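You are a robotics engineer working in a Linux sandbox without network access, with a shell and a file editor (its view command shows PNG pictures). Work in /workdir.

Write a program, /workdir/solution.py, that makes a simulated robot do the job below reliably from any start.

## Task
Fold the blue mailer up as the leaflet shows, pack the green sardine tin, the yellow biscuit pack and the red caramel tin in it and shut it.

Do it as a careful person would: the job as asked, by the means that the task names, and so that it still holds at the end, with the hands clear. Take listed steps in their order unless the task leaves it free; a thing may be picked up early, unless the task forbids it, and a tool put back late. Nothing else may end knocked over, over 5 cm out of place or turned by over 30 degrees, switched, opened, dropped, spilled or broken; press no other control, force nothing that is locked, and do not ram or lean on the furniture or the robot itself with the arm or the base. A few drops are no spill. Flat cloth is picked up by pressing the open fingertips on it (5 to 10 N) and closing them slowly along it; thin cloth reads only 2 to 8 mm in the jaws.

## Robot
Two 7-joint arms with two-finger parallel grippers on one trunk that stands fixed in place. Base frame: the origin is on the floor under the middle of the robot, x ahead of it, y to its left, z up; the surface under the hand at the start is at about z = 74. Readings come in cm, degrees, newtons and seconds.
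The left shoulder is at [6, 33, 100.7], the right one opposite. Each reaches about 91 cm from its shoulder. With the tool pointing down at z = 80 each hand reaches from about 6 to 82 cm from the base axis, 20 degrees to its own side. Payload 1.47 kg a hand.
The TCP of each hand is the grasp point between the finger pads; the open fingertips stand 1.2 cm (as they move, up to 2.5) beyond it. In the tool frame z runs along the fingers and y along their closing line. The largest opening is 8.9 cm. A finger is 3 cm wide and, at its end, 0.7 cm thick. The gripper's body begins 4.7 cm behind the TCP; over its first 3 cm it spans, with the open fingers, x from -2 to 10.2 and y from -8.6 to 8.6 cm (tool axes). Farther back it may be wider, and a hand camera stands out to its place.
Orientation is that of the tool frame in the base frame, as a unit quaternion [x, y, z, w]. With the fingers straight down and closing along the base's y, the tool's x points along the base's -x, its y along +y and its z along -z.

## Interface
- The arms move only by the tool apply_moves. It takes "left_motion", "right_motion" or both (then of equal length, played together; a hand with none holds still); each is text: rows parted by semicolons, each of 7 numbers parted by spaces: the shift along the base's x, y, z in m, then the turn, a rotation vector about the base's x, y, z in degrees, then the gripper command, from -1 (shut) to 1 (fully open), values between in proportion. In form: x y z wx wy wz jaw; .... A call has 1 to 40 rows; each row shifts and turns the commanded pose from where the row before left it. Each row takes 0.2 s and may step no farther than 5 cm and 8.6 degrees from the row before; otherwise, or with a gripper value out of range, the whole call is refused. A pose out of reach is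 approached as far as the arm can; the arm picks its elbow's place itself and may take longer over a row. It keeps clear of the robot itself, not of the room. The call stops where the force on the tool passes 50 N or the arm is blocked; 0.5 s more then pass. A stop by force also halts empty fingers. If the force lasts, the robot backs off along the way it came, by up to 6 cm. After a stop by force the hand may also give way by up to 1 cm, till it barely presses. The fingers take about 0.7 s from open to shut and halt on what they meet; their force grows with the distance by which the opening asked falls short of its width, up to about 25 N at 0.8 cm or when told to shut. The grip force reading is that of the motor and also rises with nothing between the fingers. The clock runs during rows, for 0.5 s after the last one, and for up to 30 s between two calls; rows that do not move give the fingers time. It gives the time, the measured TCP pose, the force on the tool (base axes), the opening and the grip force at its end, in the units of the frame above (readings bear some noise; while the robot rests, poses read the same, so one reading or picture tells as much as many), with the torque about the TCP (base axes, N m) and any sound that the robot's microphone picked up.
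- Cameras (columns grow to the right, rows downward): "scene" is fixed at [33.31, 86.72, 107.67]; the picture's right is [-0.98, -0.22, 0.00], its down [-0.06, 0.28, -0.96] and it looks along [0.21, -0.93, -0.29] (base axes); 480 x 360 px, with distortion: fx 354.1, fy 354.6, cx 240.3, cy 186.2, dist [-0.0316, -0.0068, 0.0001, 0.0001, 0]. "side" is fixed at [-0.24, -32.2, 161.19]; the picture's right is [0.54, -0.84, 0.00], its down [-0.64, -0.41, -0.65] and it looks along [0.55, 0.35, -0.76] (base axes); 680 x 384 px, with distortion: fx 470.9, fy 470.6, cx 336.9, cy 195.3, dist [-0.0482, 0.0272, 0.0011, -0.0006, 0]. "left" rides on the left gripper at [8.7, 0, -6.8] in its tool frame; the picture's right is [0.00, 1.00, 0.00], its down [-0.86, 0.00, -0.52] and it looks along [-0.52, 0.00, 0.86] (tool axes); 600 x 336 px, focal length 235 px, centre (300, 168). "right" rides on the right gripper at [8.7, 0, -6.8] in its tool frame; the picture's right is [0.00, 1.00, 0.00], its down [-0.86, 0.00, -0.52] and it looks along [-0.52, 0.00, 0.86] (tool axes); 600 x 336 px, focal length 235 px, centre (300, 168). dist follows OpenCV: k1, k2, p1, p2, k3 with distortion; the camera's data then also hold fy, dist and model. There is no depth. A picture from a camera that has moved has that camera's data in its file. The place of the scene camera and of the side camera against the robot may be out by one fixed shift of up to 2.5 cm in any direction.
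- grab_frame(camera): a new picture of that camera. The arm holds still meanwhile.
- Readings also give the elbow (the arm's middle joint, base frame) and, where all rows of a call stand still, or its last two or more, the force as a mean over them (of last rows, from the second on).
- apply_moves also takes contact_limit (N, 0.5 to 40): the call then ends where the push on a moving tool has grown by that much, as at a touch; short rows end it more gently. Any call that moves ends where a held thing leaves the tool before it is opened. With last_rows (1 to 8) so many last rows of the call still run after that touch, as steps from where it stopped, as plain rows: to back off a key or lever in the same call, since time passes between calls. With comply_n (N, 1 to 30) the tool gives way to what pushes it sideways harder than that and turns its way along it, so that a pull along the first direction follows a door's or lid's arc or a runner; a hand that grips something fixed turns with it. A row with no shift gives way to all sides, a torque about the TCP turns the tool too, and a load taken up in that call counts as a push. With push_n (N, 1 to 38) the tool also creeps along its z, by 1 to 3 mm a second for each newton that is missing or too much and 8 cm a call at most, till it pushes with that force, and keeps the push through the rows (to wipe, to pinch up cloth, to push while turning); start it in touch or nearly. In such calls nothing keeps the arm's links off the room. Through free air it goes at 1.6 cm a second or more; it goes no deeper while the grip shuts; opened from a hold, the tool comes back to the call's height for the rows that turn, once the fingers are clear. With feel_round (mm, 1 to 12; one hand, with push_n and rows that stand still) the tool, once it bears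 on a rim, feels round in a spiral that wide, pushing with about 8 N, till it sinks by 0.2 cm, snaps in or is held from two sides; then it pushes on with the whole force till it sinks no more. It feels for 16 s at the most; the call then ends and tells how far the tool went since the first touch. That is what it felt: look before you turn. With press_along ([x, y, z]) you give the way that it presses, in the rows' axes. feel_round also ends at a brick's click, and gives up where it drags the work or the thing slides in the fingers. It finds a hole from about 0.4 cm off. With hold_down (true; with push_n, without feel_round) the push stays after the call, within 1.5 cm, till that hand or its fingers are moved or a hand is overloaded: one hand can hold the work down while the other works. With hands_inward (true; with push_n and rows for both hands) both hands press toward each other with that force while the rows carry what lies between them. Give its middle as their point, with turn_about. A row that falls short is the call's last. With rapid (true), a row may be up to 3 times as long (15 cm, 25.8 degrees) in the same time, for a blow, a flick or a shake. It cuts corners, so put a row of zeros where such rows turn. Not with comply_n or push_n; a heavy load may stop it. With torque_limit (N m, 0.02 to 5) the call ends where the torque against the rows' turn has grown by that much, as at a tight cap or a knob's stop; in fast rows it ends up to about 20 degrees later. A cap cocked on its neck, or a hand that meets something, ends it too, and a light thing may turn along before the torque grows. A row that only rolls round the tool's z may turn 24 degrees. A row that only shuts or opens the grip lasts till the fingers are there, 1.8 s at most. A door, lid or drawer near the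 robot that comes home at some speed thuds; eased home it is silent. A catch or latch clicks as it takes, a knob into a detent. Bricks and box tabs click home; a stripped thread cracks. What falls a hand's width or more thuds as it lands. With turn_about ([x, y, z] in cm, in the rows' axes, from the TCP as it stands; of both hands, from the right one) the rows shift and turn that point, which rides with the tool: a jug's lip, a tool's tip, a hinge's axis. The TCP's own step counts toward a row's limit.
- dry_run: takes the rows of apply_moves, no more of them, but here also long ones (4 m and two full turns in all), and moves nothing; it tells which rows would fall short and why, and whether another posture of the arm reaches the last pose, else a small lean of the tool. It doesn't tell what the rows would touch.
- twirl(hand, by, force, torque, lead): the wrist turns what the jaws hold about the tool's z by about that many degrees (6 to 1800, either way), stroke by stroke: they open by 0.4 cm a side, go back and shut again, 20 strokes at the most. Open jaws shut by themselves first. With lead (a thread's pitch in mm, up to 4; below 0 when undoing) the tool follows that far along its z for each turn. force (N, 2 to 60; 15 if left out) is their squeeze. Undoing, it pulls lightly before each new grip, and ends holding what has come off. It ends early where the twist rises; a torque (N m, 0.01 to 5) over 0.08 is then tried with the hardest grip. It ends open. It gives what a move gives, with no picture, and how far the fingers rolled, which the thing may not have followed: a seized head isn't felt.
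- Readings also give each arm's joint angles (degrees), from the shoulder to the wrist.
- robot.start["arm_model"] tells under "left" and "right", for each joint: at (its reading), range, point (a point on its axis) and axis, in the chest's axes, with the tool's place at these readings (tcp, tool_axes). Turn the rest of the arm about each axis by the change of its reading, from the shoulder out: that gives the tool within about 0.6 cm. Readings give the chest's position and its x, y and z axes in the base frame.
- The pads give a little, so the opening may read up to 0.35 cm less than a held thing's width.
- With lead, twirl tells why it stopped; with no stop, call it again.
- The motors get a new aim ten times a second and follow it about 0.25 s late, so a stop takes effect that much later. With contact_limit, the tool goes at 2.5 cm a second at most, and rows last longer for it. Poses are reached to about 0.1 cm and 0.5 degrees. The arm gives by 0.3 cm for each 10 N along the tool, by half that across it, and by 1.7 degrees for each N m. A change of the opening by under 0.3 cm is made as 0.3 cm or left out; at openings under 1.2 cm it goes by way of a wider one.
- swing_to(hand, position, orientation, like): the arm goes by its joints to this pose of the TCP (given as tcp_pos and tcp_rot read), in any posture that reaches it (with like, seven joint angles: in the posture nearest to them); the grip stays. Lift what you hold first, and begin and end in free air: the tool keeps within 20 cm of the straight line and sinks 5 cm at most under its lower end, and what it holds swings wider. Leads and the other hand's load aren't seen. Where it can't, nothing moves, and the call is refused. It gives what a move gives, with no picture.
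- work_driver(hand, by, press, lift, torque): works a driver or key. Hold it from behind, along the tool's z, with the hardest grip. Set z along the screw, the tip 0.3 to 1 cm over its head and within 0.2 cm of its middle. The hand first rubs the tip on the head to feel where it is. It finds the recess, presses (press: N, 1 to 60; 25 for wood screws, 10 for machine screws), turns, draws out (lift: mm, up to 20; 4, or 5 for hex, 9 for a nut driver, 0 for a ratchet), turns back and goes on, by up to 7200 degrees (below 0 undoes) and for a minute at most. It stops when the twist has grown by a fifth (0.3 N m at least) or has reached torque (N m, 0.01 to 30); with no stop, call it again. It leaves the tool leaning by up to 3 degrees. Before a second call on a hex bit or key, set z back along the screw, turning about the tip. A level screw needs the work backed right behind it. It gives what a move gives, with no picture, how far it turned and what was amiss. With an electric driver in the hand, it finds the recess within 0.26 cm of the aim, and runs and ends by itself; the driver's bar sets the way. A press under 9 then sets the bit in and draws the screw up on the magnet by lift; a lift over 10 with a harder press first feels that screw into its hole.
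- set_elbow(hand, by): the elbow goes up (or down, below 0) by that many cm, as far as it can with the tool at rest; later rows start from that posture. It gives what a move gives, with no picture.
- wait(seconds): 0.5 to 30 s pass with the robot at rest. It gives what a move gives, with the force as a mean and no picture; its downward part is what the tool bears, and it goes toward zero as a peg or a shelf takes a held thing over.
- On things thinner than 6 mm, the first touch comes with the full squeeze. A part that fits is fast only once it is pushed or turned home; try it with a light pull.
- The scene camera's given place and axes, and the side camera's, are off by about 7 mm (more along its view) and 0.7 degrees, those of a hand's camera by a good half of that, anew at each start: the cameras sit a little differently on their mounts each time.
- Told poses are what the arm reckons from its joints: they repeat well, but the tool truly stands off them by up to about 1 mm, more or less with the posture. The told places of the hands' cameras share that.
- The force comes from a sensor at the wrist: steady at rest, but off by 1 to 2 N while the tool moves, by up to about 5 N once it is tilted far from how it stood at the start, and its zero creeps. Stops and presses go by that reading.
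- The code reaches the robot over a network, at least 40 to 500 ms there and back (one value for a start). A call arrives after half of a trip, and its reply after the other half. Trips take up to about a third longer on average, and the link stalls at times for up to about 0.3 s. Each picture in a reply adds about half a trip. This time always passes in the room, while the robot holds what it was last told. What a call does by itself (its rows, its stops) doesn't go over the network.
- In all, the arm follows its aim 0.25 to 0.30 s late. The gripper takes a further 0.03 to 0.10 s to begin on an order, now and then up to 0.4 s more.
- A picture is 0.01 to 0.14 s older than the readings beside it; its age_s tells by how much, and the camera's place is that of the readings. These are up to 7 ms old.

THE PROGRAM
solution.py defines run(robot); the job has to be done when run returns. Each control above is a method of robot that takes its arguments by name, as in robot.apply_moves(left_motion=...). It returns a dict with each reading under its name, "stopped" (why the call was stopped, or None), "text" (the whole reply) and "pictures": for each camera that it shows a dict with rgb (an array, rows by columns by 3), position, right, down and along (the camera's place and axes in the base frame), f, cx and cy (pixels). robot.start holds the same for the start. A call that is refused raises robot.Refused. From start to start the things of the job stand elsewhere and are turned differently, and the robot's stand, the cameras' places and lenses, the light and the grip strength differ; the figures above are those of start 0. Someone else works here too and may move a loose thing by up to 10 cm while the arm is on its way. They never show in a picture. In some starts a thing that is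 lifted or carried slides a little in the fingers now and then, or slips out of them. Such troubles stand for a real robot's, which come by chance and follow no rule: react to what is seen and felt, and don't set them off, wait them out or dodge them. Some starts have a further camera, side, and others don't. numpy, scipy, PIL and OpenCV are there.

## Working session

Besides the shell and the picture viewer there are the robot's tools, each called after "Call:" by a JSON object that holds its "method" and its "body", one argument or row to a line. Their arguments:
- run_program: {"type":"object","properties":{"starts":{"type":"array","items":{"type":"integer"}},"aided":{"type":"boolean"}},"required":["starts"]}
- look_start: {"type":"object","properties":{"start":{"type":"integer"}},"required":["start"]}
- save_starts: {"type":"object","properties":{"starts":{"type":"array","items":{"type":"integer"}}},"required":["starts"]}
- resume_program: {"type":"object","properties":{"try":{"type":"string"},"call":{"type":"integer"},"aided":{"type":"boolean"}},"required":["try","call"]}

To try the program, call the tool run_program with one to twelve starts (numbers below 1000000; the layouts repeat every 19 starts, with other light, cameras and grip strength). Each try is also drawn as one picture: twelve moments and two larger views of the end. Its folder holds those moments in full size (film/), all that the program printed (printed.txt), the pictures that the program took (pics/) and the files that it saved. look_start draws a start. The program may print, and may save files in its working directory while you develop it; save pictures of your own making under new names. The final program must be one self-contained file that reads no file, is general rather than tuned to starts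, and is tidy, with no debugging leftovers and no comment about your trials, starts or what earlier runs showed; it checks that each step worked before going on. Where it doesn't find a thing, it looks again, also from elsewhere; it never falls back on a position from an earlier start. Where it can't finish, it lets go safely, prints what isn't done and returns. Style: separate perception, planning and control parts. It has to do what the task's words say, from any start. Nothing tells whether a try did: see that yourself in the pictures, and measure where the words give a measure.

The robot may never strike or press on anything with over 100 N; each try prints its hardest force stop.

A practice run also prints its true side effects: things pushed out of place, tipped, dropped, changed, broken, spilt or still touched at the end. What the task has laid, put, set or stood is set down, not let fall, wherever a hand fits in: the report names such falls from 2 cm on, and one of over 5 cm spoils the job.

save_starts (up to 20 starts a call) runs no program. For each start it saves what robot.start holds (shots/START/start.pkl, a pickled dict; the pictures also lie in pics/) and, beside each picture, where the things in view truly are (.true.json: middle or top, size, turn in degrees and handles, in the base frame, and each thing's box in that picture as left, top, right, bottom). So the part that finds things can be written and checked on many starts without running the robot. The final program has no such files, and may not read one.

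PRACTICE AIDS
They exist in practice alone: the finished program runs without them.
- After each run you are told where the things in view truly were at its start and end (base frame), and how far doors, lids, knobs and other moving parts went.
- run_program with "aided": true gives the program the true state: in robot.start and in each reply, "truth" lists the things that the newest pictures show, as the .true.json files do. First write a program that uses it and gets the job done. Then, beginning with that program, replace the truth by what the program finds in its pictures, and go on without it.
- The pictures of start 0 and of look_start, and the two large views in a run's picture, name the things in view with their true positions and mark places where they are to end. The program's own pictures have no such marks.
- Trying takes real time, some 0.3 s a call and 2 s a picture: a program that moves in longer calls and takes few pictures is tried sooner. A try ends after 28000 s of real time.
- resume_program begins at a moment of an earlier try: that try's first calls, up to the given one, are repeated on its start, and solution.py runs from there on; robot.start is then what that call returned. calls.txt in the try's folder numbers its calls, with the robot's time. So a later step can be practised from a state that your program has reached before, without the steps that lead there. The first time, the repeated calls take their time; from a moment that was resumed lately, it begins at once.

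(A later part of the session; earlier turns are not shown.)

```bash
cd /workdir && cat src/3_planning.py
```

```text
# ======================================================================================================================
# Planning: the arms' reach, and where the mailer should stand
# ======================================================================================================================

def between(start, end, part):
    """The pose part of the way along the straight move from one pose to another."""
    turn = rot(part * rot_vector(end.rotation @ start.rotation.T))
    return Pose(start.position + part * (end.position - start.position), turn @ start.rotation, end.width)


def steps_between(start, end, length, turn):
    """In how many steps of at most this length and turn the move is made."""
    return int(np.ceil(max(1, np.linalg.norm(end.position - start.position) / length - 1e-6,
                           np.linalg.norm(rot_vector(end.rotation @ start.rotation.T)) / turn - 1e-6)))


def filled_in(poses, length=8, turn=25):
    path = poses[:1]
    for start, end in zip(poses, poses[1:]):
        count = steps_between(start, end, length, turn)
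        path += [between(start, end, k / count) for k in range(1, count)] + [end]
    return path


class ArmModel:
    """The kinematics of one arm, from the joint axes that the robot tells. Joint angles are in radians."""

    def __init__(self, start, side):
        model, chest = start['arm_model'][side], vec(*start['chest position'])
        self.zero, self.limits = np.radians(model['at']), np.radians(model['range'])
        self.points, self.tcp = vec(*model['point']) + chest, vec(*model['tcp']) + chest
        self.axes = np.array([unit(axis) for axis in model['axis']])
        self.tool = Rotation.from_matrix(vec(*model['tool_axes']).T).as_matrix()
        self.crosses = np.array([np.cross(np.eye(3), axis) for axis in self.axes])
        self.shoulder = self.points[0]

    def forward(self, joints):
        """The TCP's position and rotation, and each joint's point and axis."""
        by = (joints - self.zero)[:, None, None]
        turns = np.eye(3) + np.sin(by) * self.crosses + (1 - np.cos(by)) * self.crosses @ self.crosses
        R, shift, points, axes = np.eye(3), np.zeros(3), np.empty((7, 3)), np.empty((7, 3))
        for i in range(7):
            points[i], axes[i] = R @ self.points[i] + shift, R @ self.axes[i]
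            R = R @ turns[i]
            shift = points[i] - R @ self.points[i]
        return R @ self.tcp + shift, R @ self.tool, points, axes

    def solve(self, joints, pose, swivel):
        """Joint angles near the given ones that reach the pose with the elbow so swivelled, and the miss that is left."""
        for _ in range(12):
            position, rotation, points, axes = self.forward(joints)
            miss = np.r_[pose.position - position, 20 * np.radians(rot_vector(pose.rotation @ rotation.T))]
            if np.linalg.norm(miss) < 0.1:
                break
            J = np.c_[np.c_[np.cross(axes, position - points), 20 * axes], 2 * np.eye(7)[2]]
            joints = joints + np.linalg.solve(J @ J.T + 2 * np.eye(7), J @ np.r_[miss, 2 * (swivel - joints[2])])
        return joints, np.linalg.norm(miss)

    def margin(self, joints, poses):
        """The least room, in degrees, that the joints keep to their ends, a stretched arm and a whirling wrist."""
        least, swivel = 180.0, joints[2]
        for pose in filled_in(poses):
            before = joints
            joints, miss = self.solve(joints, pose, swivel)
            room = np.degrees(np.minimum(joints - self.limits[:, 0], self.limits[:, 1] - joints)).min()
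            stretch, whirl = np.degrees(joints[3]) - 30, 60 - np.degrees(abs(joints - before)[4])
            least = min(least, room, stretch / 1.5, whirl, 180 if miss < 0.3 else -miss)
            if least < -15:
                break
        return least

    def first_joints(self, pose, swivel):
        """The joint angles for a pose, found by way of the plain posture with the fingers down."""
        bearing = azimuth_of(pose.position - 25 * pose.rotation[:, 2] - self.shoulder)
        joints = np.radians([bearing * self.axes[0, 2] - 0.7 * swivel, 10, swivel, 100, 0, 70, 0])
        position, rotation = self.forward(joints)[:2]
        axis = np.cross(rotation[:, 2], pose.rotation[:, 2]) + 1e-9
        tilt = unit(axis) * np.degrees(np.arctan2(np.linalg.norm(axis), rotation[:, 2] @ pose.rotation[:, 2]))
        for part in (0.33, 0.67, 1):
            on_the_way = Pose(position + part * (pose.position - position), rot(part * tilt) @ rotation, 0)
            joints = self.solve(joints, on_the_way, np.radians(swivel))[0]
        _, rotation, _, axes = self.forward(joints)
        joints[6] = np.radians(wrap(np.degrees(joints[6]) + rot_vector(pose.rotation @ rotation.T) @ axes[6]))
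        return self.solve(joints, pose, np.radians(swivel))[0]

    def posture(self, poses):
        """The joint angles to begin a path in, the elbow as upright as the path allows, and their margin."""
        best = None
        for swivel in (0, 25, -25, 45, 65):
            joints = self.first_joints(poses[0], swivel * self.axes[0, 2])
            margin = self.margin(joints, poses) - abs(swivel) / 12
            if best is None or margin > best[1]:
                best = joints, margin
            if margin > 18:
                break
        return best


def parking(side, mailer):
    """The base pose in which an idle hand waits, well to its side of the mailer and looking at it."""
    y = np.clip(mailer['y'] - SIDES[side] * 42, -45, 62)
    return fingers_at((38, y, mailer['z'] + 26), downward(-90 * SIDES[side]), OPEN)


def table_lookouts(side, height):
    """Base poses from which a hand overlooks its half of the table."""
    return [fingers_at((x, SIDES[side] * y, height + 27), downward(SIDES[side] * camera), OPEN)
            for x, y, camera in ((37, -26, 165), (48, -36, 100), (48, -18, 0), (35, -8, 200), (45, -45, 150))]


def survey_poses(model, mailer):
    """Base poses that show the flat blank from three sides and heights, which reveals how the camera is mounted."""
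    way = (place_of(mailer) + 5 * heading(mailer['yaw'] + 90) - model.shoulder) * (1, 1, 0)
    spot = (model.shoulder + unit(way) * np.clip(np.linalg.norm(way), 40, 57)) * (1, 1, 0) + mailer['z'] * UP
    poses = []
    for turn, height in ((-90, 25), (-150, 14), (90, 21)):
        camera = azimuth_of(way) + turn
        x, y, z = spot + (0.6 * height - 3.3) * heading(camera) + height * UP
        poses.append(fingers_at((max(x, 32), y, z), downward(camera), OPEN))
    return poses


def sketch(*parts):
    """A few poses that stand for a whole path."""
    return [pose for part in parts for pose in part[:-1:4] + part[-1:]]


def gated(*parts):
    return [at_gate(parts[0][0])] + sketch(*parts)


def from_above(pose):
    return [shifted(pose, 12 * UP), pose]


# A stage is a part of the job for which the mailer stays in one place: the x, y and yaw that suit the arms best, and
# the paths that the hands take there, and how far the mailer has to stay from the goods.
Stage = namedtuple('Stage', 'station paths aloof', defaults=[0])
HOLD, WALL_HOLD = gated(front_hold()), gated(wall_hold())
EARS, RAISE = gated(*ear_fold(-1, 142), *ear_fold(1, 142)), gated(pry_outline(PRY_SIDE), *side_raise())
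ROLL, WING = gated(*side_roll()), gated(*wing_fold(180))
SHOVEL = gated([lid_shovel(0, 22)], [lid_shovel(angle) for angle in range(0, 147, 7)], [lid_shovel(80, 24)])
FLAT_STAGE = Stage((43, 28, -79), [
    ('left', SHOVEL), ('right', sketch(pry_outline(PRY_FRONT), *front_fold(143))),
    ('left', from_above(floor_press('front'))), ('left', gated(pry_outline(PRY_BACK))), ('left', HOLD),
    ('right', gated([floor_press('back')])), ('right', gated([floor_press('side')]))])
RIGHT_STAGE = Stage((43, 31, -104), [('left', HOLD), ('right', RAISE), ('right', EARS)])
LEFT_STAGE = Stage((44, 30, -99), [('right', HOLD), ('left', RAISE), ('left', EARS)])
LOCK_STAGE = Stage((44, 30, -101), [('right', HOLD), ('right', ROLL), ('left', ROLL), ('right', WALL_HOLD),
                                    ('left', gated([ear_press(72, 6), ear_press(90)]))])
PACK_STAGE = Stage((47, 19, -95), [('right', gated([over_box(0, -2, 12), over_box(-5, 0, 1)])), ('right', HOLD)], 13)
LID_STAGE = Stage((47, 19, -95), [('right', gated(*tuck_fold(116))), ('left', WING), ('right', WING), ('left', HOLD),
                                  ('right', HOLD), ('left', gated(*lid_shut())), ('right', gated([lid_lookout()])),
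                                  ('right', gated(wall_press()))])


def way_between(start, end):
    """The mailer's states, a short step apart, on the straight way to another place."""
    by = vec(end['x'] - start['x'], end['y'] - start['y'], wrap(end['yaw'] - start['yaw']))
    parts = np.linspace(0, 1, 2 + int(max(np.linalg.norm(by[:2]) / 1.5, abs(by[2]) / 4)))
    return [{**start, **{key: start[key] + part * change for key, change in zip(PLACE, by)}} for part in parts]


class Site:
    """The free part of the table: from its front edge to the strip where the leaflet stands, round the loose goods."""

    def __init__(self, models, mailer, goods, edge):
        self.models, rim = models, MAILER.rim(mailer)
        self.near = rim[MAILER.owners == 0, 0].min() if edge is None else edge
        self.far = max(rim[:, 0].max() + 0.5, 0 if edge is None else edge + 53)
        row = vec(*(place_of(state)[:2] for state in goods.values()))
        along = np.linalg.svd(row - row.mean(0))[2][0]
        self.board = Block(*row.mean(0), azimuth_of(along), 30, 15, 0, mailer['z'] + BOARD_HEIGHT)
        self.goods = goods

    def blocks(self, but=None):
        return [self.board] + [footprint(good, state) for good, state in self.goods.items() if good is not but]

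    def is_free(self, points, room):
        return points[:, 0].max() <= self.far - 0.8 * room and not any(
            ((block.distance(points) < room) & (points[:, 2] < block.top + 0.7)).any() for block in self.blocks())

    def way(self, mailer, station):
        """A free way for the mailer: turning as it goes, else after it; None if there is neither."""
        shifted_only = {**station, 'yaw': mailer['yaw']}
        ways = way_between(mailer, station), way_between(mailer, shifted_only) + way_between(shifted_only, station)[1:]
        return next((way for way in ways if all(self.is_free(MAILER.rim(state), 0) for state in way[2:])), None)

    def allows(self, stage, mailer, station):
        """Whether the mailer can be slid to this station, and the hands have room for the stage's work there."""
        rim = MAILER.rim(station)
        if rim[MAILER.owners == 0, 0].min() < self.near - 0.5 or not self.is_free(rim, 0 if station is mailer else 1):
            return False
        if any(np.linalg.norm((rim - place_of(state))[:, :2], axis=1).min() < stage.aloof for state in self.goods.values()):
            return False
        hands = [hand_corners(Frame(station, side).to_base(pose)) for side, path in stage.paths for pose in path]
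        return self.is_free(np.concatenate(hands), 1) and self.way(mailer, station) is not None

    def margin(self, stage, station, floor):
        """The least margin of the stage's paths; it gives up once that is under `floor`."""
        least = np.inf
        for side, path in stage.paths:
            least = min(least, self.models[side].posture([Frame(station, side).to_base(pose) for pose in path])[1])
            if least < floor:
                break
        return least

    def station(self, stage, mailer, lenience=0):
        """Where the mailer should stand for a stage: where it is, if that is near enough; None if nowhere will do."""
        offsets = sorted(product(range(-12, 13, 2), range(-12, 22, 3), range(-24, 25, 6)),
                         key=lambda by: np.linalg.norm(vec(*by) * (1, 0.8, 0.5)))
        stations = ({**mailer, **dict(zip(PLACE, vec(*by) + stage.station))} for by in offsets)
        best, best_margin = None, -3
        for station in islice((station for station in stations if self.allows(stage, mailer, station)), 60):
            margin = self.margin(stage, station, best_margin)
            if margin > best_margin:
                best, best_margin = station, margin
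            if margin >= 11:
                break
        near = best is None or len(way_between(mailer, best)) <= 3 + lenience // 2
        enough = max(-3, min(8, best_margin - 4) - 1.5 * lenience)
        if near and self.allows(stage, mailer, mailer) and self.margin(stage, mailer, enough) > enough:
            return mailer
        return best


# ======================================================================================================================
# Planning: packing. The right hand does it.
# ======================================================================================================================

# The open hand fits only into the middle of the box, so the first two goods are set down there and pushed aside. In the
# end all have to lie within the room that the wings and the tuck flap leave as they come down inside the walls.
TRAY = Block(0, 0, 0, 19.8, 13, 0, None)
ROOM = Block(0, 0.35, 0, 17.4, 12.5, 0, None)
LANDINGS = {SARDINES: 2.0, BISCUITS: -1.8, CARAMELS: -0.3}
ASIDE = {SARDINES: 6.85, BISCUITS: -7.15}
GRIP_HEIGHT = 0.7
FINGER_AT_GOODS = 1.35


def grasp(good, state, camera, height, slack):
    """The base pose of the jaws across a good, their tips this high above its foot."""
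    return fingers_at(place_of(state) + height * UP, downward(camera), good.width + slack)


def way_in(width, x):
    """How a good is carried: low to the side of the box, up, and over the wall."""
    return [over_box(*point, width) for point in ((24, -5, 5), (22, -4, 10.5), (x, -2.5, 10.5))]


def grasp_camera(good, site, mailer):
    """The camera's azimuth for picking a good up: the hand clear of all else, the arm at ease."""
    state, rim = site.goods[good], MAILER.rim(mailer)
    onward = [Frame(mailer, 'right').to_base(pose) for pose in way_in(good.width, 0)]
    blocks = [block for block in site.blocks(but=good) if block.top > state['z'] + GRIP_HEIGHT]

    def merit(camera):
        pose = grasp(good, state, camera, GRIP_HEIGHT, 2)
        corners = hand_corners(pose)
        tips = corners[corners[:, 2] < state['z'] + GOOD_HEIGHT]
        beside = min([1.5] + [block.distance(tips).min() for block in blocks])
        apart = min(4, np.linalg.norm(corners[:, None] - rim, axis=2).min())
        ease = min(15, site.models['right'].posture([shifted(pose, 10 * UP), pose] + onward)[1])
        return 6 * beside + 3 * apart + ease - abs(wrap(camera - mailer['yaw'] - 270)) / 60

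    if good.rounding == good.width / 2:
        return max(range(0, 360, 20), key=merit)
    return max(state['yaw'], state['yaw'] + 180, key=merit)


def landing(good, packed):
    """The X and Y at which a good is set down, with room round it and the fingers. `packed` holds footprints."""
    body = Block(0, 0, 90, good.length, good.width, good.rounding, None).outline()
    points = np.r_[body, mirrored([(good.width / 2 + FINGER_AT_GOODS, y) for y in (-1.5, 0, 1.5)])]

    def merit(spot):
        room = min([0.6, -TRAY.distance(points + spot).max()] + [other.distance(points + spot).min() for other in packed])
        return room - 0.03 * np.linalg.norm(vec(*spot) - (LANDINGS[good], ROOM.y))

    return max(product(np.arange(-2.2, 2.25, 0.1), np.arange(-3, 3.1, 0.2)), key=merit)


def overhang(block):
    """By how much a packed good has to be shifted to be clear of the wings and the tuck flap."""
    outline, half = block.outline() - (ROOM.x, ROOM.y), vec(ROOM.length, ROOM.width) / 2
    return np.r_[np.maximum(-half - outline.min(0), 0) + np.minimum(half - outline.max(0), 0), 0]


def side_push(block, x):
    """Shut fingers go down beside a packed good and push it outward till its middle is at this X."""
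    side, half = np.sign(x), block.width / 2 / cos(wrap(block.yaw - 90, 180))
    start, end = block.x - side * (half + FINGER_AT_GOODS + 0.3), x - side * (block.width / 2 + FINGER_AT_GOODS)
    return [over_box(at, block.y, z) for at, z in ((start, 3.8), (start, 1.0), (end, 1.0))]


def top_spot(block):
    """Shut fingers over a packed good, as near its middle as the hand gets."""
    return over_box(np.clip(block.x, -5.4, 5.4), np.clip(block.y, -4.5, 4), block.top + 1.5)
```

```bash
cd /workdir && cat src/4_control.py
```

```text
# ======================================================================================================================
# Control
# ======================================================================================================================

class Trouble(Exception):
    """A step did not go as it should."""


class Refusal(Trouble):
    """The robot refused a call, and nothing moved."""


class Rig:
    """The robot, its latest readings, and what is known of the mailer."""

    def __init__(self, robot):
        self.robot, self.readings = robot, robot.start
        self.mailer = dict(FLAT, z=TABLE_HEIGHT, yaw=0.0)
        self.hands = {side: Hand(self, side) for side in SIDES}
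        self.clicks = 0

    def call(self, control, **arguments):
        try:
            self.readings = getattr(self.robot, control)(**arguments)
        except self.robot.Refused as refusal:
            raise Refusal(f'the robot refused {control}: {refusal}') from None
        self.clicks += self.readings['text'].count('click')
        return self.readings

    def wait(self, seconds):
        self.call('wait', seconds=seconds)

    def view(self, camera):
        picture = self.robot.grab_frame(camera=camera)['pictures'][camera]
        return View(picture, self.hands[camera].mount) if camera in self.hands else View(picture)


class Hand:
    """One arm with its gripper. Poses and forces are in its frame of the mailer unless they are called base."""

    def __init__(self, rig, side):
        self.rig, self.side = rig, side
        self.model = ArmModel(rig.robot.start, side)
        self.mount = np.zeros(6)
        self.base_aim = self.base_pose
        self.wall_grip = None

    def reading(self, name):
        return self.rig.readings[f'{self.side}_{name}']

    @property
    def frame(self):
        return Frame(self.rig.mailer, self.side)

    @property
    def base_pose(self):
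        rotation = Rotation.from_quat(self.reading('tcp_rot')).as_matrix()
        return Pose(vec(*self.reading('tcp_pos')), rotation, self.reading('grip_width'))

    @property
    def pose(self):
        return self.frame.to_local(self.base_pose)

    @property
    def aim(self):
        return self.frame.to_local(self.base_aim)

    @property
    def force(self):
        return vec(*self.reading('force')) @ self.frame.axes

    @property
    def joints(self):
        return np.radians(self.reading('joint angles'))

    def resync(self):
        self.base_aim = self.base_pose._replace(width=self.base_aim.width)

    def rows(self, base_poses, step, hold):
        """For each row of a move through these poses, the pose that it ends in."""
        rows, start = [], self.base_aim
        for end in base_poses:
            count = steps_between(start, end, step, 8)
            rows += [between(start, end, k / count) for k in range(1, count)] + [end]
            start = end
        return rows + [start] * hold

    def play(self, rows, options):
        """Sends rows to the robot. Gives why it stopped, if it did, and how many rows it played."""
        lines = []
        for start, end in zip([self.base_aim] + rows, rows):
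            turn = rot_vector(end.rotation @ start.rotation.T)
            jaw = np.clip(2 * end.width / OPEN - 1, -1, 1)
            lines.append(' '.join(f'{value:.6f}' for value in (*(end.position - start.position) / 100, *turn, jaw)))
        reply = self.rig.call('apply_moves', **{f'{self.side}_motion': ';'.join(lines)}, **options)
        stop_row = re.search(r'in row (\d+)', reply['stopped'] or '')
        played = int(stop_row[1]) if stop_row else len(rows)
        self.base_aim = rows[played - 1]
        shortfall = max(map(float, re.findall(r'short by (\d+\.?\d*)', reply['text'])), default=0)
        if reply['stopped'] or shortfall:
            self.resync()
        if shortfall > 1:
            raise Trouble(f'the {self.side} arm cannot reach')
        return reply['stopped'], played

    def follow(self, base_poses, step=3.0, hold=0, **options):
        """Moves through base poses in straight lines. Tells whether a contact limit ended the move."""
        rows = self.rows(base_poses, step, hold)
        while rows:
            stopped, played = self.play(rows[:40], options)
            if not stopped:
                rows = rows[played:]
            elif 'as much as was asked' in stopped:
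                return True
            elif 'left the tool' not in stopped:
                raise Trouble(f'the {self.side} arm was stopped: {stopped}')
            else:
                rows = self.rows(rows[played:] or rows[-1:], 1.1 * step, 0)
        return False

    def move(self, *poses, **options):
        return self.follow([self.frame.to_base(pose) for pose in poses], **options)

    def shift(self, by, width=None, **options):
        return self.move(shifted(self.aim, by, width), **options)

    def grip(self, width):
        self.shift(np.zeros(3), width, hold=2)

    def holds(self, good):
        return -0.33 < self.pose.width - good.width < 0.5

    def is_at(self, pose, within):
        return np.linalg.norm((tips_of(self.pose) - tips_of(pose))[:2]) < within

    def rise(self, height=13, **options):
        self.shift(max(0, height - tips_of(self.aim)[2]) * UP, **options)

    def swing(self, *base_poses):
        """Goes by the joints to the first pose, in a posture that suits the others too. The grip stays."""
        first, joints = base_poses[0], self.model.posture(list(base_poses))[0]
        reply = self.rig.call('swing_to', hand=self.side, position=first.position.tolist(), like=np.degrees(joints).tolist(),
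                              orientation=Rotation.from_matrix(first.rotation).as_quat().tolist())
        self.base_aim = first._replace(width=self.base_aim.width)
        if reply['stopped']:
            self.resync()
            raise Trouble(f'the {self.side} arm was stopped: {reply["stopped"]}')

    def views_from(self, base_poses):
        """Pictures from one pose after the other, leaving out those that the arm doesn't get to."""
        for pose in base_poses:
            with suppress(Refusal):
                if self.model.posture([pose])[1] > 3:
                    self.swing(pose)
                    yield self.rig.view(self.side)

    def begin(self, path, then=()):
        """Swings to the first pose of a path and moves through the rest, in a posture that suits what follows."""
        self.swing(*map(self.frame.to_base, path + sketch(list(then))))
        self.move(shifted(path[0], 0, path[1].width), *path[1:], step=4)

    def enter(self, path, then=()):
        """Takes up a path by way of the gate."""
        self.begin([at_gate(path[0])] + path, then)

    def leave(self):
        """Goes up clear of the walls and back to the gate."""
        self.rise()
        self.move(at_gate(self.aim), step=4)

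    def park(self):
        self.swing(parking(self.side, self.rig.mailer))

    def take_wall(self, path):
        """Goes down over a wall and shuts the jaws on it. Tells whether they have it."""
        over, low, *shut = path
        self.move(over)
        if self.move(shifted(low, 3.5 * UP), low, contact_limit=10):
            return False
        self.move(*shut, step=1.5, hold=2)
        self.wall_grip = shut[-1]
        return self.pose.width > 0.1

    def let_go(self):
        self.wall_grip = None
        self.grip(4)
        self.leave()

    def touch(self, depth, force=3.0):
        """Goes down slowly till it meets something. Tells whether it did."""
        return self.shift(-depth * UP, step=0.3, contact_limit=force)

    def push_along(self, base_poses, force, **options):
        """Moves through level base poses while it pushes down with this force."""
        self.follow(base_poses, push_n=force, press_along=[0, 0, -1], **options)
        sag = vec(*self.reading('force')) * (0.06, 0.06, 0.03)
        self.base_aim = self.base_aim._replace(position=self.base_pose.position - sag)

    def bear(self, force, slide=np.zeros(3)):
        """Pushes down with this force, and keeps the push till the hand is moved again."""
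        self.push_along([self.frame.to_base(shifted(self.aim, slide))], force, step=0.2, hold=3, hold_down=True)

    def pin(self, force, braced=np.zeros(3)):
        """Presses what lies under the fingers on the table. The arm's own give is taken out, but for a bracing force."""
        if not self.touch(2.5, 4):
            raise Trouble(f'there is nothing under the {self.side} fingers')
        self.bear(force, 0.02 * force * unit((self.model.shoulder - self.base_aim.position) @ self.frame.axes * (1, 1, 0)))
        self.bear(force, 0.065 * (self.force - braced) * (1, 1, 0))

    def carried_along(self, way, lift):
        """The base poses that keep the hand where it is on the mailer while that goes a way."""
        return [Frame(state, self.side).to_base(shifted(self.aim, lift * UP)) for state in way]

    def slide(self, way):
        """Takes the mailer along a way of states in the jaws."""
        self.follow(self.carried_along(way, 0.15) + self.carried_along(way[-1:], 0), step=1.6)
        self.rig.mailer = way[-1]

    def drag(self, way):
        """Takes the blank along a way of states under the fingertips. It lags in a turn, so they turn a little more."""
        poses, lag = self.carried_along(way, 0), np.clip(wrap(way[-1]['yaw'] - way[0]['yaw']), -4, 4)
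        beyond = poses[-1]._replace(rotation=rot_z(lag) @ poses[-1].rotation)
        self.push_along(poses[:1] * 3 + poses + [beyond], 14, step=0.8)
        self.rig.mailer = way[-1]

    def pry(self, pry):
        """Bends a flat panel up by its free edge, keeping the push on that edge steady. Ends beside the edge."""
        hover, normal = pry_pose(pry, 0, -0.7, 0.8), heading(pry.normal)
        self.move(hover, step=1.5)
        zero, depth, met = self.force, pry.push / 11, False
        table = 0.8 + (self.pose.position - hover.position)[2] if self.touch(1.3) else 0.05
        for angle in pry.angles:
            self.move(pry_pose(pry, angle, depth, table + 0.03 * pry.push * min(1, angle / 6)), step=0.3)
            outward = pry_turn(pry, angle) @ normal
            push = (self.force - zero) @ outward
            if met and push < 0.25 * pry.push:
                break
            met = met or push > 0.4 * pry.push
            if met and angle:
                depth += np.clip((pry.push - push) / 11, -0.3, 0.3)
        self.shift((depth + 0.8) * outward + 0.7 * normal)

    def press_home(self):
        """Pushes down in small steps, giving way sideways, till both tabs click or the push is as hard as it may be."""
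        both = self.rig.clicks + 2
        for depth in (0.6,) + 15 * (0.3,):
            self.shift(0.05 * self.force * (1, 1, 0) - depth * UP, step=0.3, hold=1)
            if self.rig.clicks >= both or self.force[2] > 43:
                break

    def back_off(self):
        """Frees the hand from whatever it was at and parks it."""
        self.wall_grip = None
        if self.reading('finger_force') > 5 and self.pose.width > 0.1:
            self.grip(min(OPEN, self.pose.width + 2))
        if tips_of(self.pose)[2] < 20:
            self.shift(-8 * self.aim.rotation[:, 2], step=1.5)
        self.rise(24, step=1.5)
        self.park()
```

```bash
cd /workdir && sed -n 1,300p src/5_job.py
```

```text
# ======================================================================================================================
# The job
# ======================================================================================================================

STANDING = 58


def attempts(aim, count=3):
    """Counts the tries at something; the caller breaks off once it has worked."""
    yield from range(count)
    raise Trouble(f'could not {aim}')


class Job:
    def __init__(self, robot):
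        self.rig = Rig(robot)
        self.left, self.right = self.rig.hands['left'], self.rig.hands['right']
        self.site = None
        self.packed = {}
        self.carried = None

    def other(self, hand):
        return self.left if hand is self.right else self.right

    # ---- Looking ----

    def accept(self, views, expected):
        """Takes over what the views show of the mailer, if they show it well. `expected` names creases in doubt."""
        fit = track_mailer(views, {**self.rig.mailer, **expected}, list(expected))
        if fit.share > 0.5 and fit.support > 22:
            self.rig.mailer = fit.state
            return True
        return False

    def look(self, hand, expected=None):
        """Finds from beside the mailer how it stands and is folded."""
        views = []
        for view in hand.views_from([hand.frame.to_base(pose) for pose in lookouts()]):
            views.append(view)
            if self.accept(views, expected or {}):
                return
        raise Trouble('the mailer cannot be made out')

    def glance(self, hand, expected):
        """Looks from where the hand is, and from beside the mailer only if that doesn't do."""
        if not self.accept([self.rig.view(hand.side)], expected):
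            hand.rise()
            self.look(hand, expected)

    def shows_rather(self, hand, change):
        """Whether the hand's picture shows the mailer with these creases changed rather than as it was."""
        views, before = [self.rig.view(hand.side)], self.rig.mailer
        return agreement(MAILER, {**before, **change}, views) > agreement(MAILER, before, views)

    def angle(self, crease):
        return self.rig.mailer[crease]

    def is_locked(self, side):
        return self.angle(f'{side} wall top') > 55

    def height(self, panel):
        """How high a panel reaches above the table."""
        return MAILER.rim(self.rig.mailer)[MAILER.owners == MAILER.names.index(panel), 2].max() - self.rig.mailer['z']

    def table_views(self, hand):
        return hand.views_from(table_lookouts(hand.side, self.rig.mailer['z']))

    def levels(self):
        """The heights of the board and the table, on which a loose good may stand."""
        return self.rig.mailer['z'] + BOARD_HEIGHT, self.rig.mailer['z']

    def search_mailer(self, views, sweep=180):
        """Finds the mailer roughly: in these views, else from over the table."""
        further = ([view] for hand in (self.left, self.right) for view in self.table_views(hand))
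        for some in chain([views], further):
            state = find_mailer(some, self.rig.mailer, sweep)
            if state:
                self.rig.mailer = state
                return
        raise Trouble('the mailer cannot be found')

    def search_goods(self, goods):
        """Looks over the table till it has found these goods. Gives their states."""
        found = {}
        for view in self.table_views(self.right):
            for good in set(goods) - set(found):
                state = find_good(good, view, self.levels())
                if state and view.shows(view.project(good.shape.rim(state))).all():
                    found[good] = state
            if len(found) == len(goods):
                return found
        raise Trouble(' and '.join(f'the {good.name}' for good in goods if good not in found) + ' cannot be found')

    def calibrate(self, hand):
        """Finds the flat blank exactly, and with it how the hand's camera is mounted. Gives the views that it took."""
        rig = self.rig
        for _ in attempts('make out the blank'):
            views = list(hand.views_from(survey_poses(hand.model, rig.mailer)))
            hand.park()
            views.append(rig.view(hand.side))
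            fit = refine(MAILER, climb(MAILER, rig.mailer, views)[1], views, dict(x=2, y=2, yaw=5), calibrate=True)
            if fit.share > 0.7:
                rig.mailer, hand.mount = fit.state, fit.mount
                return views
            self.search_mailer(views[-1:] + [rig.view('scene')])

    def survey(self):
        rig = self.rig
        self.search_mailer([View(picture) for picture in rig.robot.start['pictures'].values()])
        self.right.park()
        views = self.calibrate(self.left) + self.calibrate(self.right)
        models = {side: hand.model for side, hand in rig.hands.items()}
        self.site = Site(models, rig.mailer, self.search_goods(GOODS), find_table_edge(views, rig.mailer))

    # ---- Holding and moving the mailer ----

    def way_to(self, stage, lenience=0):
        """The way to the stage's station; empty if the mailer stands there."""
        station = self.site.station(stage, self.rig.mailer, lenience)
        if station is None:
            raise Trouble('there is no place where the arms reach the mailer')
        return [] if station is self.rig.mailer else self.site.way(self.rig.mailer, station)

    def make_way(self, hand, way):
        """Parks a hand clear of the whole way that the mailer is about to go."""
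        hand.swing(parking(hand.side, min(way, key=lambda state: SIDES[hand.side] * state['y'])))

    def bring_blank(self):
        """Slides the flat blank under the left fingertips to where it is folded."""
        for attempt in attempts('slide the blank into place', 6):
            self.look(self.left)
            way = self.way_to(FLAT_STAGE, attempt)
            if not way:
                break
            self.make_way(self.right, way)
            spot = floor_press('drag')
            self.left.begin(from_above(spot), [self.left.frame.to_local(Frame(way[-1], 'left').to_base(spot))])
            self.left.touch(2.5, 4)
            self.left.drag(way)
            self.left.rise()

    def hold(self, hand, stage, path=None):
        """Takes the mailer by a wall, the front one unless a path is given, and holds it down at the stage's station."""
        other = self.other(hand)
        if other.wall_grip:
            other.let_go()
        for _ in attempts('take hold of the mailer', 4):
            way, grip = self.way_to(stage), path or front_hold(self.angle('front'))
            if hand.wall_grip and not way:
                break
            if not hand.wall_grip:
                hand.enter(grip[:1], grip)
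            if hand.wall_grip or hand.take_wall(grip):
                if way:
                    self.make_way(other, way)
                    hand.slide(way)
                hand.bear(10)
                self.look(other)
                if hand.is_at(hand.wall_grip, 1.5):
                    break
            hand.let_go()
            self.look(hand, {'front': min(90, self.angle('front'))})

    # ---- Folding ----

    def pry_up(self, hand, pry, expected, panel, height, then=()):
        """Pries a panel till it rests this high above the table."""
        for _ in attempts(f'lift the {panel} off the table', 5):
            if self.height(panel) > height:
                break
            if tips_of(hand.aim)[2] > 12:
                hand.enter(pry_outline(pry)[:1], pry_outline(pry) + list(then))
            hand.pry(pry)
            self.glance(hand, expected)

    def pin_blank(self):
        spot = floor_press('front')
        for _ in attempts('pin the blank down'):
            self.bring_blank()
            self.left.begin(from_above(spot))
            self.left.pin(28, braced=6 * Y)
            self.look(self.right)
            if self.left.is_at(spot, 2):
                break
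            self.left.rise()

    def fold_front_wall(self):
        if self.angle('front') > STANDING:
            return
        self.pin_blank()
        right = self.right
        for attempt in attempts('fold the front wall up'):
            entry, arc, out = front_fold(143 + 3 * attempt)
            self.pry_up(right, PRY_FRONT, {'front': 12}, 'front', 1.1, entry + arc)
            if tips_of(right.aim)[2] > 12:
                right.enter(pry_outline(PRY_FRONT)[:1], entry + arc)
                right.move(shifted(pry_outline(PRY_FRONT)[0], -7 * UP))
            right.move(*entry)
            right.move(*arc, step=1)
            self.rig.wait(15)
            right.move(*out)
            right.leave()
            self.look(right, {'front': 84})
            if self.angle('front') > STANDING:
                break
        self.left.leave()

    def fold_back_wall(self):
        left, right = self.left, self.right
        for _ in attempts('fold the back wall up', 4):
            if self.angle('back') > STANDING:
                break
            right.enter(from_above(floor_press('back')))
            right.pin(20)
            self.look(left)
            if right.is_at(floor_press('back'), 3):
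                self.pry_up(left, PRY_BACK, {'back': 9}, 'left wing', 1.9)
                left.leave()
                left.enter([lid_shovel(0, 22)], [lid_shovel(angle) for angle in range(0, 147, 7)])
                left.move(lid_shovel(0), step=1.5)
                left.move(*map(lid_shovel, [*range(6, 85, 6), *range(78, 29, -6)]), step=2)
                right.rise()
                right.begin(from_above(floor_press('side')))
                right.pin(25)
                left.move(*map(lid_shovel, np.linspace(30, 146, 19)), step=2)
                self.rig.wait(15)
                left.move(*map(lid_shovel, np.linspace(146, 80, 11)), step=2)
                left.move(lid_shovel(80, 24))
                left.move(at_gate(left.aim))
                self.look(left, {'back': 73})
            right.leave()

    def fold_ears(self, hand):
        ears = {-1: f'{hand.side} front ear', 1: f'{hand.side} back ear'}
        for attempt in attempts(f'fold the {hand.side} ears in'):
            for end in (end for end, ear in ears.items() if self.angle(ear) < 65):
                entry, arc, out = ear_fold(end, 142 + 6 * attempt)
                if tips_of(hand.aim)[2] > 12:
                    hand.enter(entry, arc)
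                else:
                    hand.move(*entry)
                hand.move(*arc, step=1.2)
                self.rig.wait(3)
                hand.move(*out, step=1.5)
            if tips_of(hand.aim)[2] < 12:
                hand.move(fingers_at((20, 0, 6), EAR_ATTITUDE), at_gate(hand.aim))
            self.look(hand, dict.fromkeys(ears.values(), 80))
            if min(map(self.angle, ears.values())) > 65:
                break

    def raise_side(self, hand):
        outer, inner = f'{hand.side} outer wall', f'{hand.side} inner wall'
        entry, lift, out = side_raise()
        for _ in attempts(f'raise the {hand.side} side', 4):
            if self.height(inner) > 6.5:
                break
            self.pry_up(hand, PRY_SIDE, {inner: 18}, inner, 1.5, entry + lift)
            if tips_of(hand.aim)[2] > 12:
                hand.enter(entry[:1], entry + lift)
            hand.move(*entry)
            hand.move(*lift, step=1)
            hand.move(*out)
            self.look(hand, {outer: 27, inner: 20})

    def prepare_side(self, hand, stage):
        """Folds one side's ears in and raises its wall part way, while the other hand holds the front wall."""
        self.hold(self.other(hand), stage)
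        self.fold_ears(hand)
        self.raise_side(hand)

    def prepare_right_side(self):
        self.prepare_side(self.right, RIGHT_STAGE)

    def prepare_left_side(self):
        self.prepare_side(self.left, LEFT_STAGE)

    def lock_side(self, hand):
        """Rolls a raised side over the ears and presses its tabs into the floor."""
        walls = [f'{hand.side} {part}' for part in ('outer wall', 'wall top', 'inner wall')]
        entry, roll = side_roll()
        for _ in attempts(f'roll the {hand.side} side over the ears'):
            hand.enter(entry, roll)
            hand.move(*roll[:9], step=1.3)
            hand.move(*roll[9:], step=0.6)
            if self.shows_rather(hand, dict(zip(walls, (90, 30, 135)))):
                break
            hand.let_go()
            self.look(hand, {wall: self.angle(wall) for wall in walls[::2]})
            self.raise_side(hand)
        clicks = self.rig.clicks
        for _ in attempts(f'lock the {hand.side} wall', 6):
            if not hand.move(round_wall(3.2, 1.6), round_wall(1.4, 1.6), step=0.5, contact_limit=22):
                hand.grip(0.8)
                hand.press_home()
            if self.rig.clicks == clicks:
                hand.move(round_wall(3.6, hand.pose.width + 0.5), step=0.6)
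            if self.rig.clicks > clicks:
                break
            hand.move(round_wall(4.4, 1.2), round_wall(4.8, 0.8), step=0.2, hold=2)
        self.rig.mailer.update(zip(walls, (90, 79, 101)), front=89, back=89)
```

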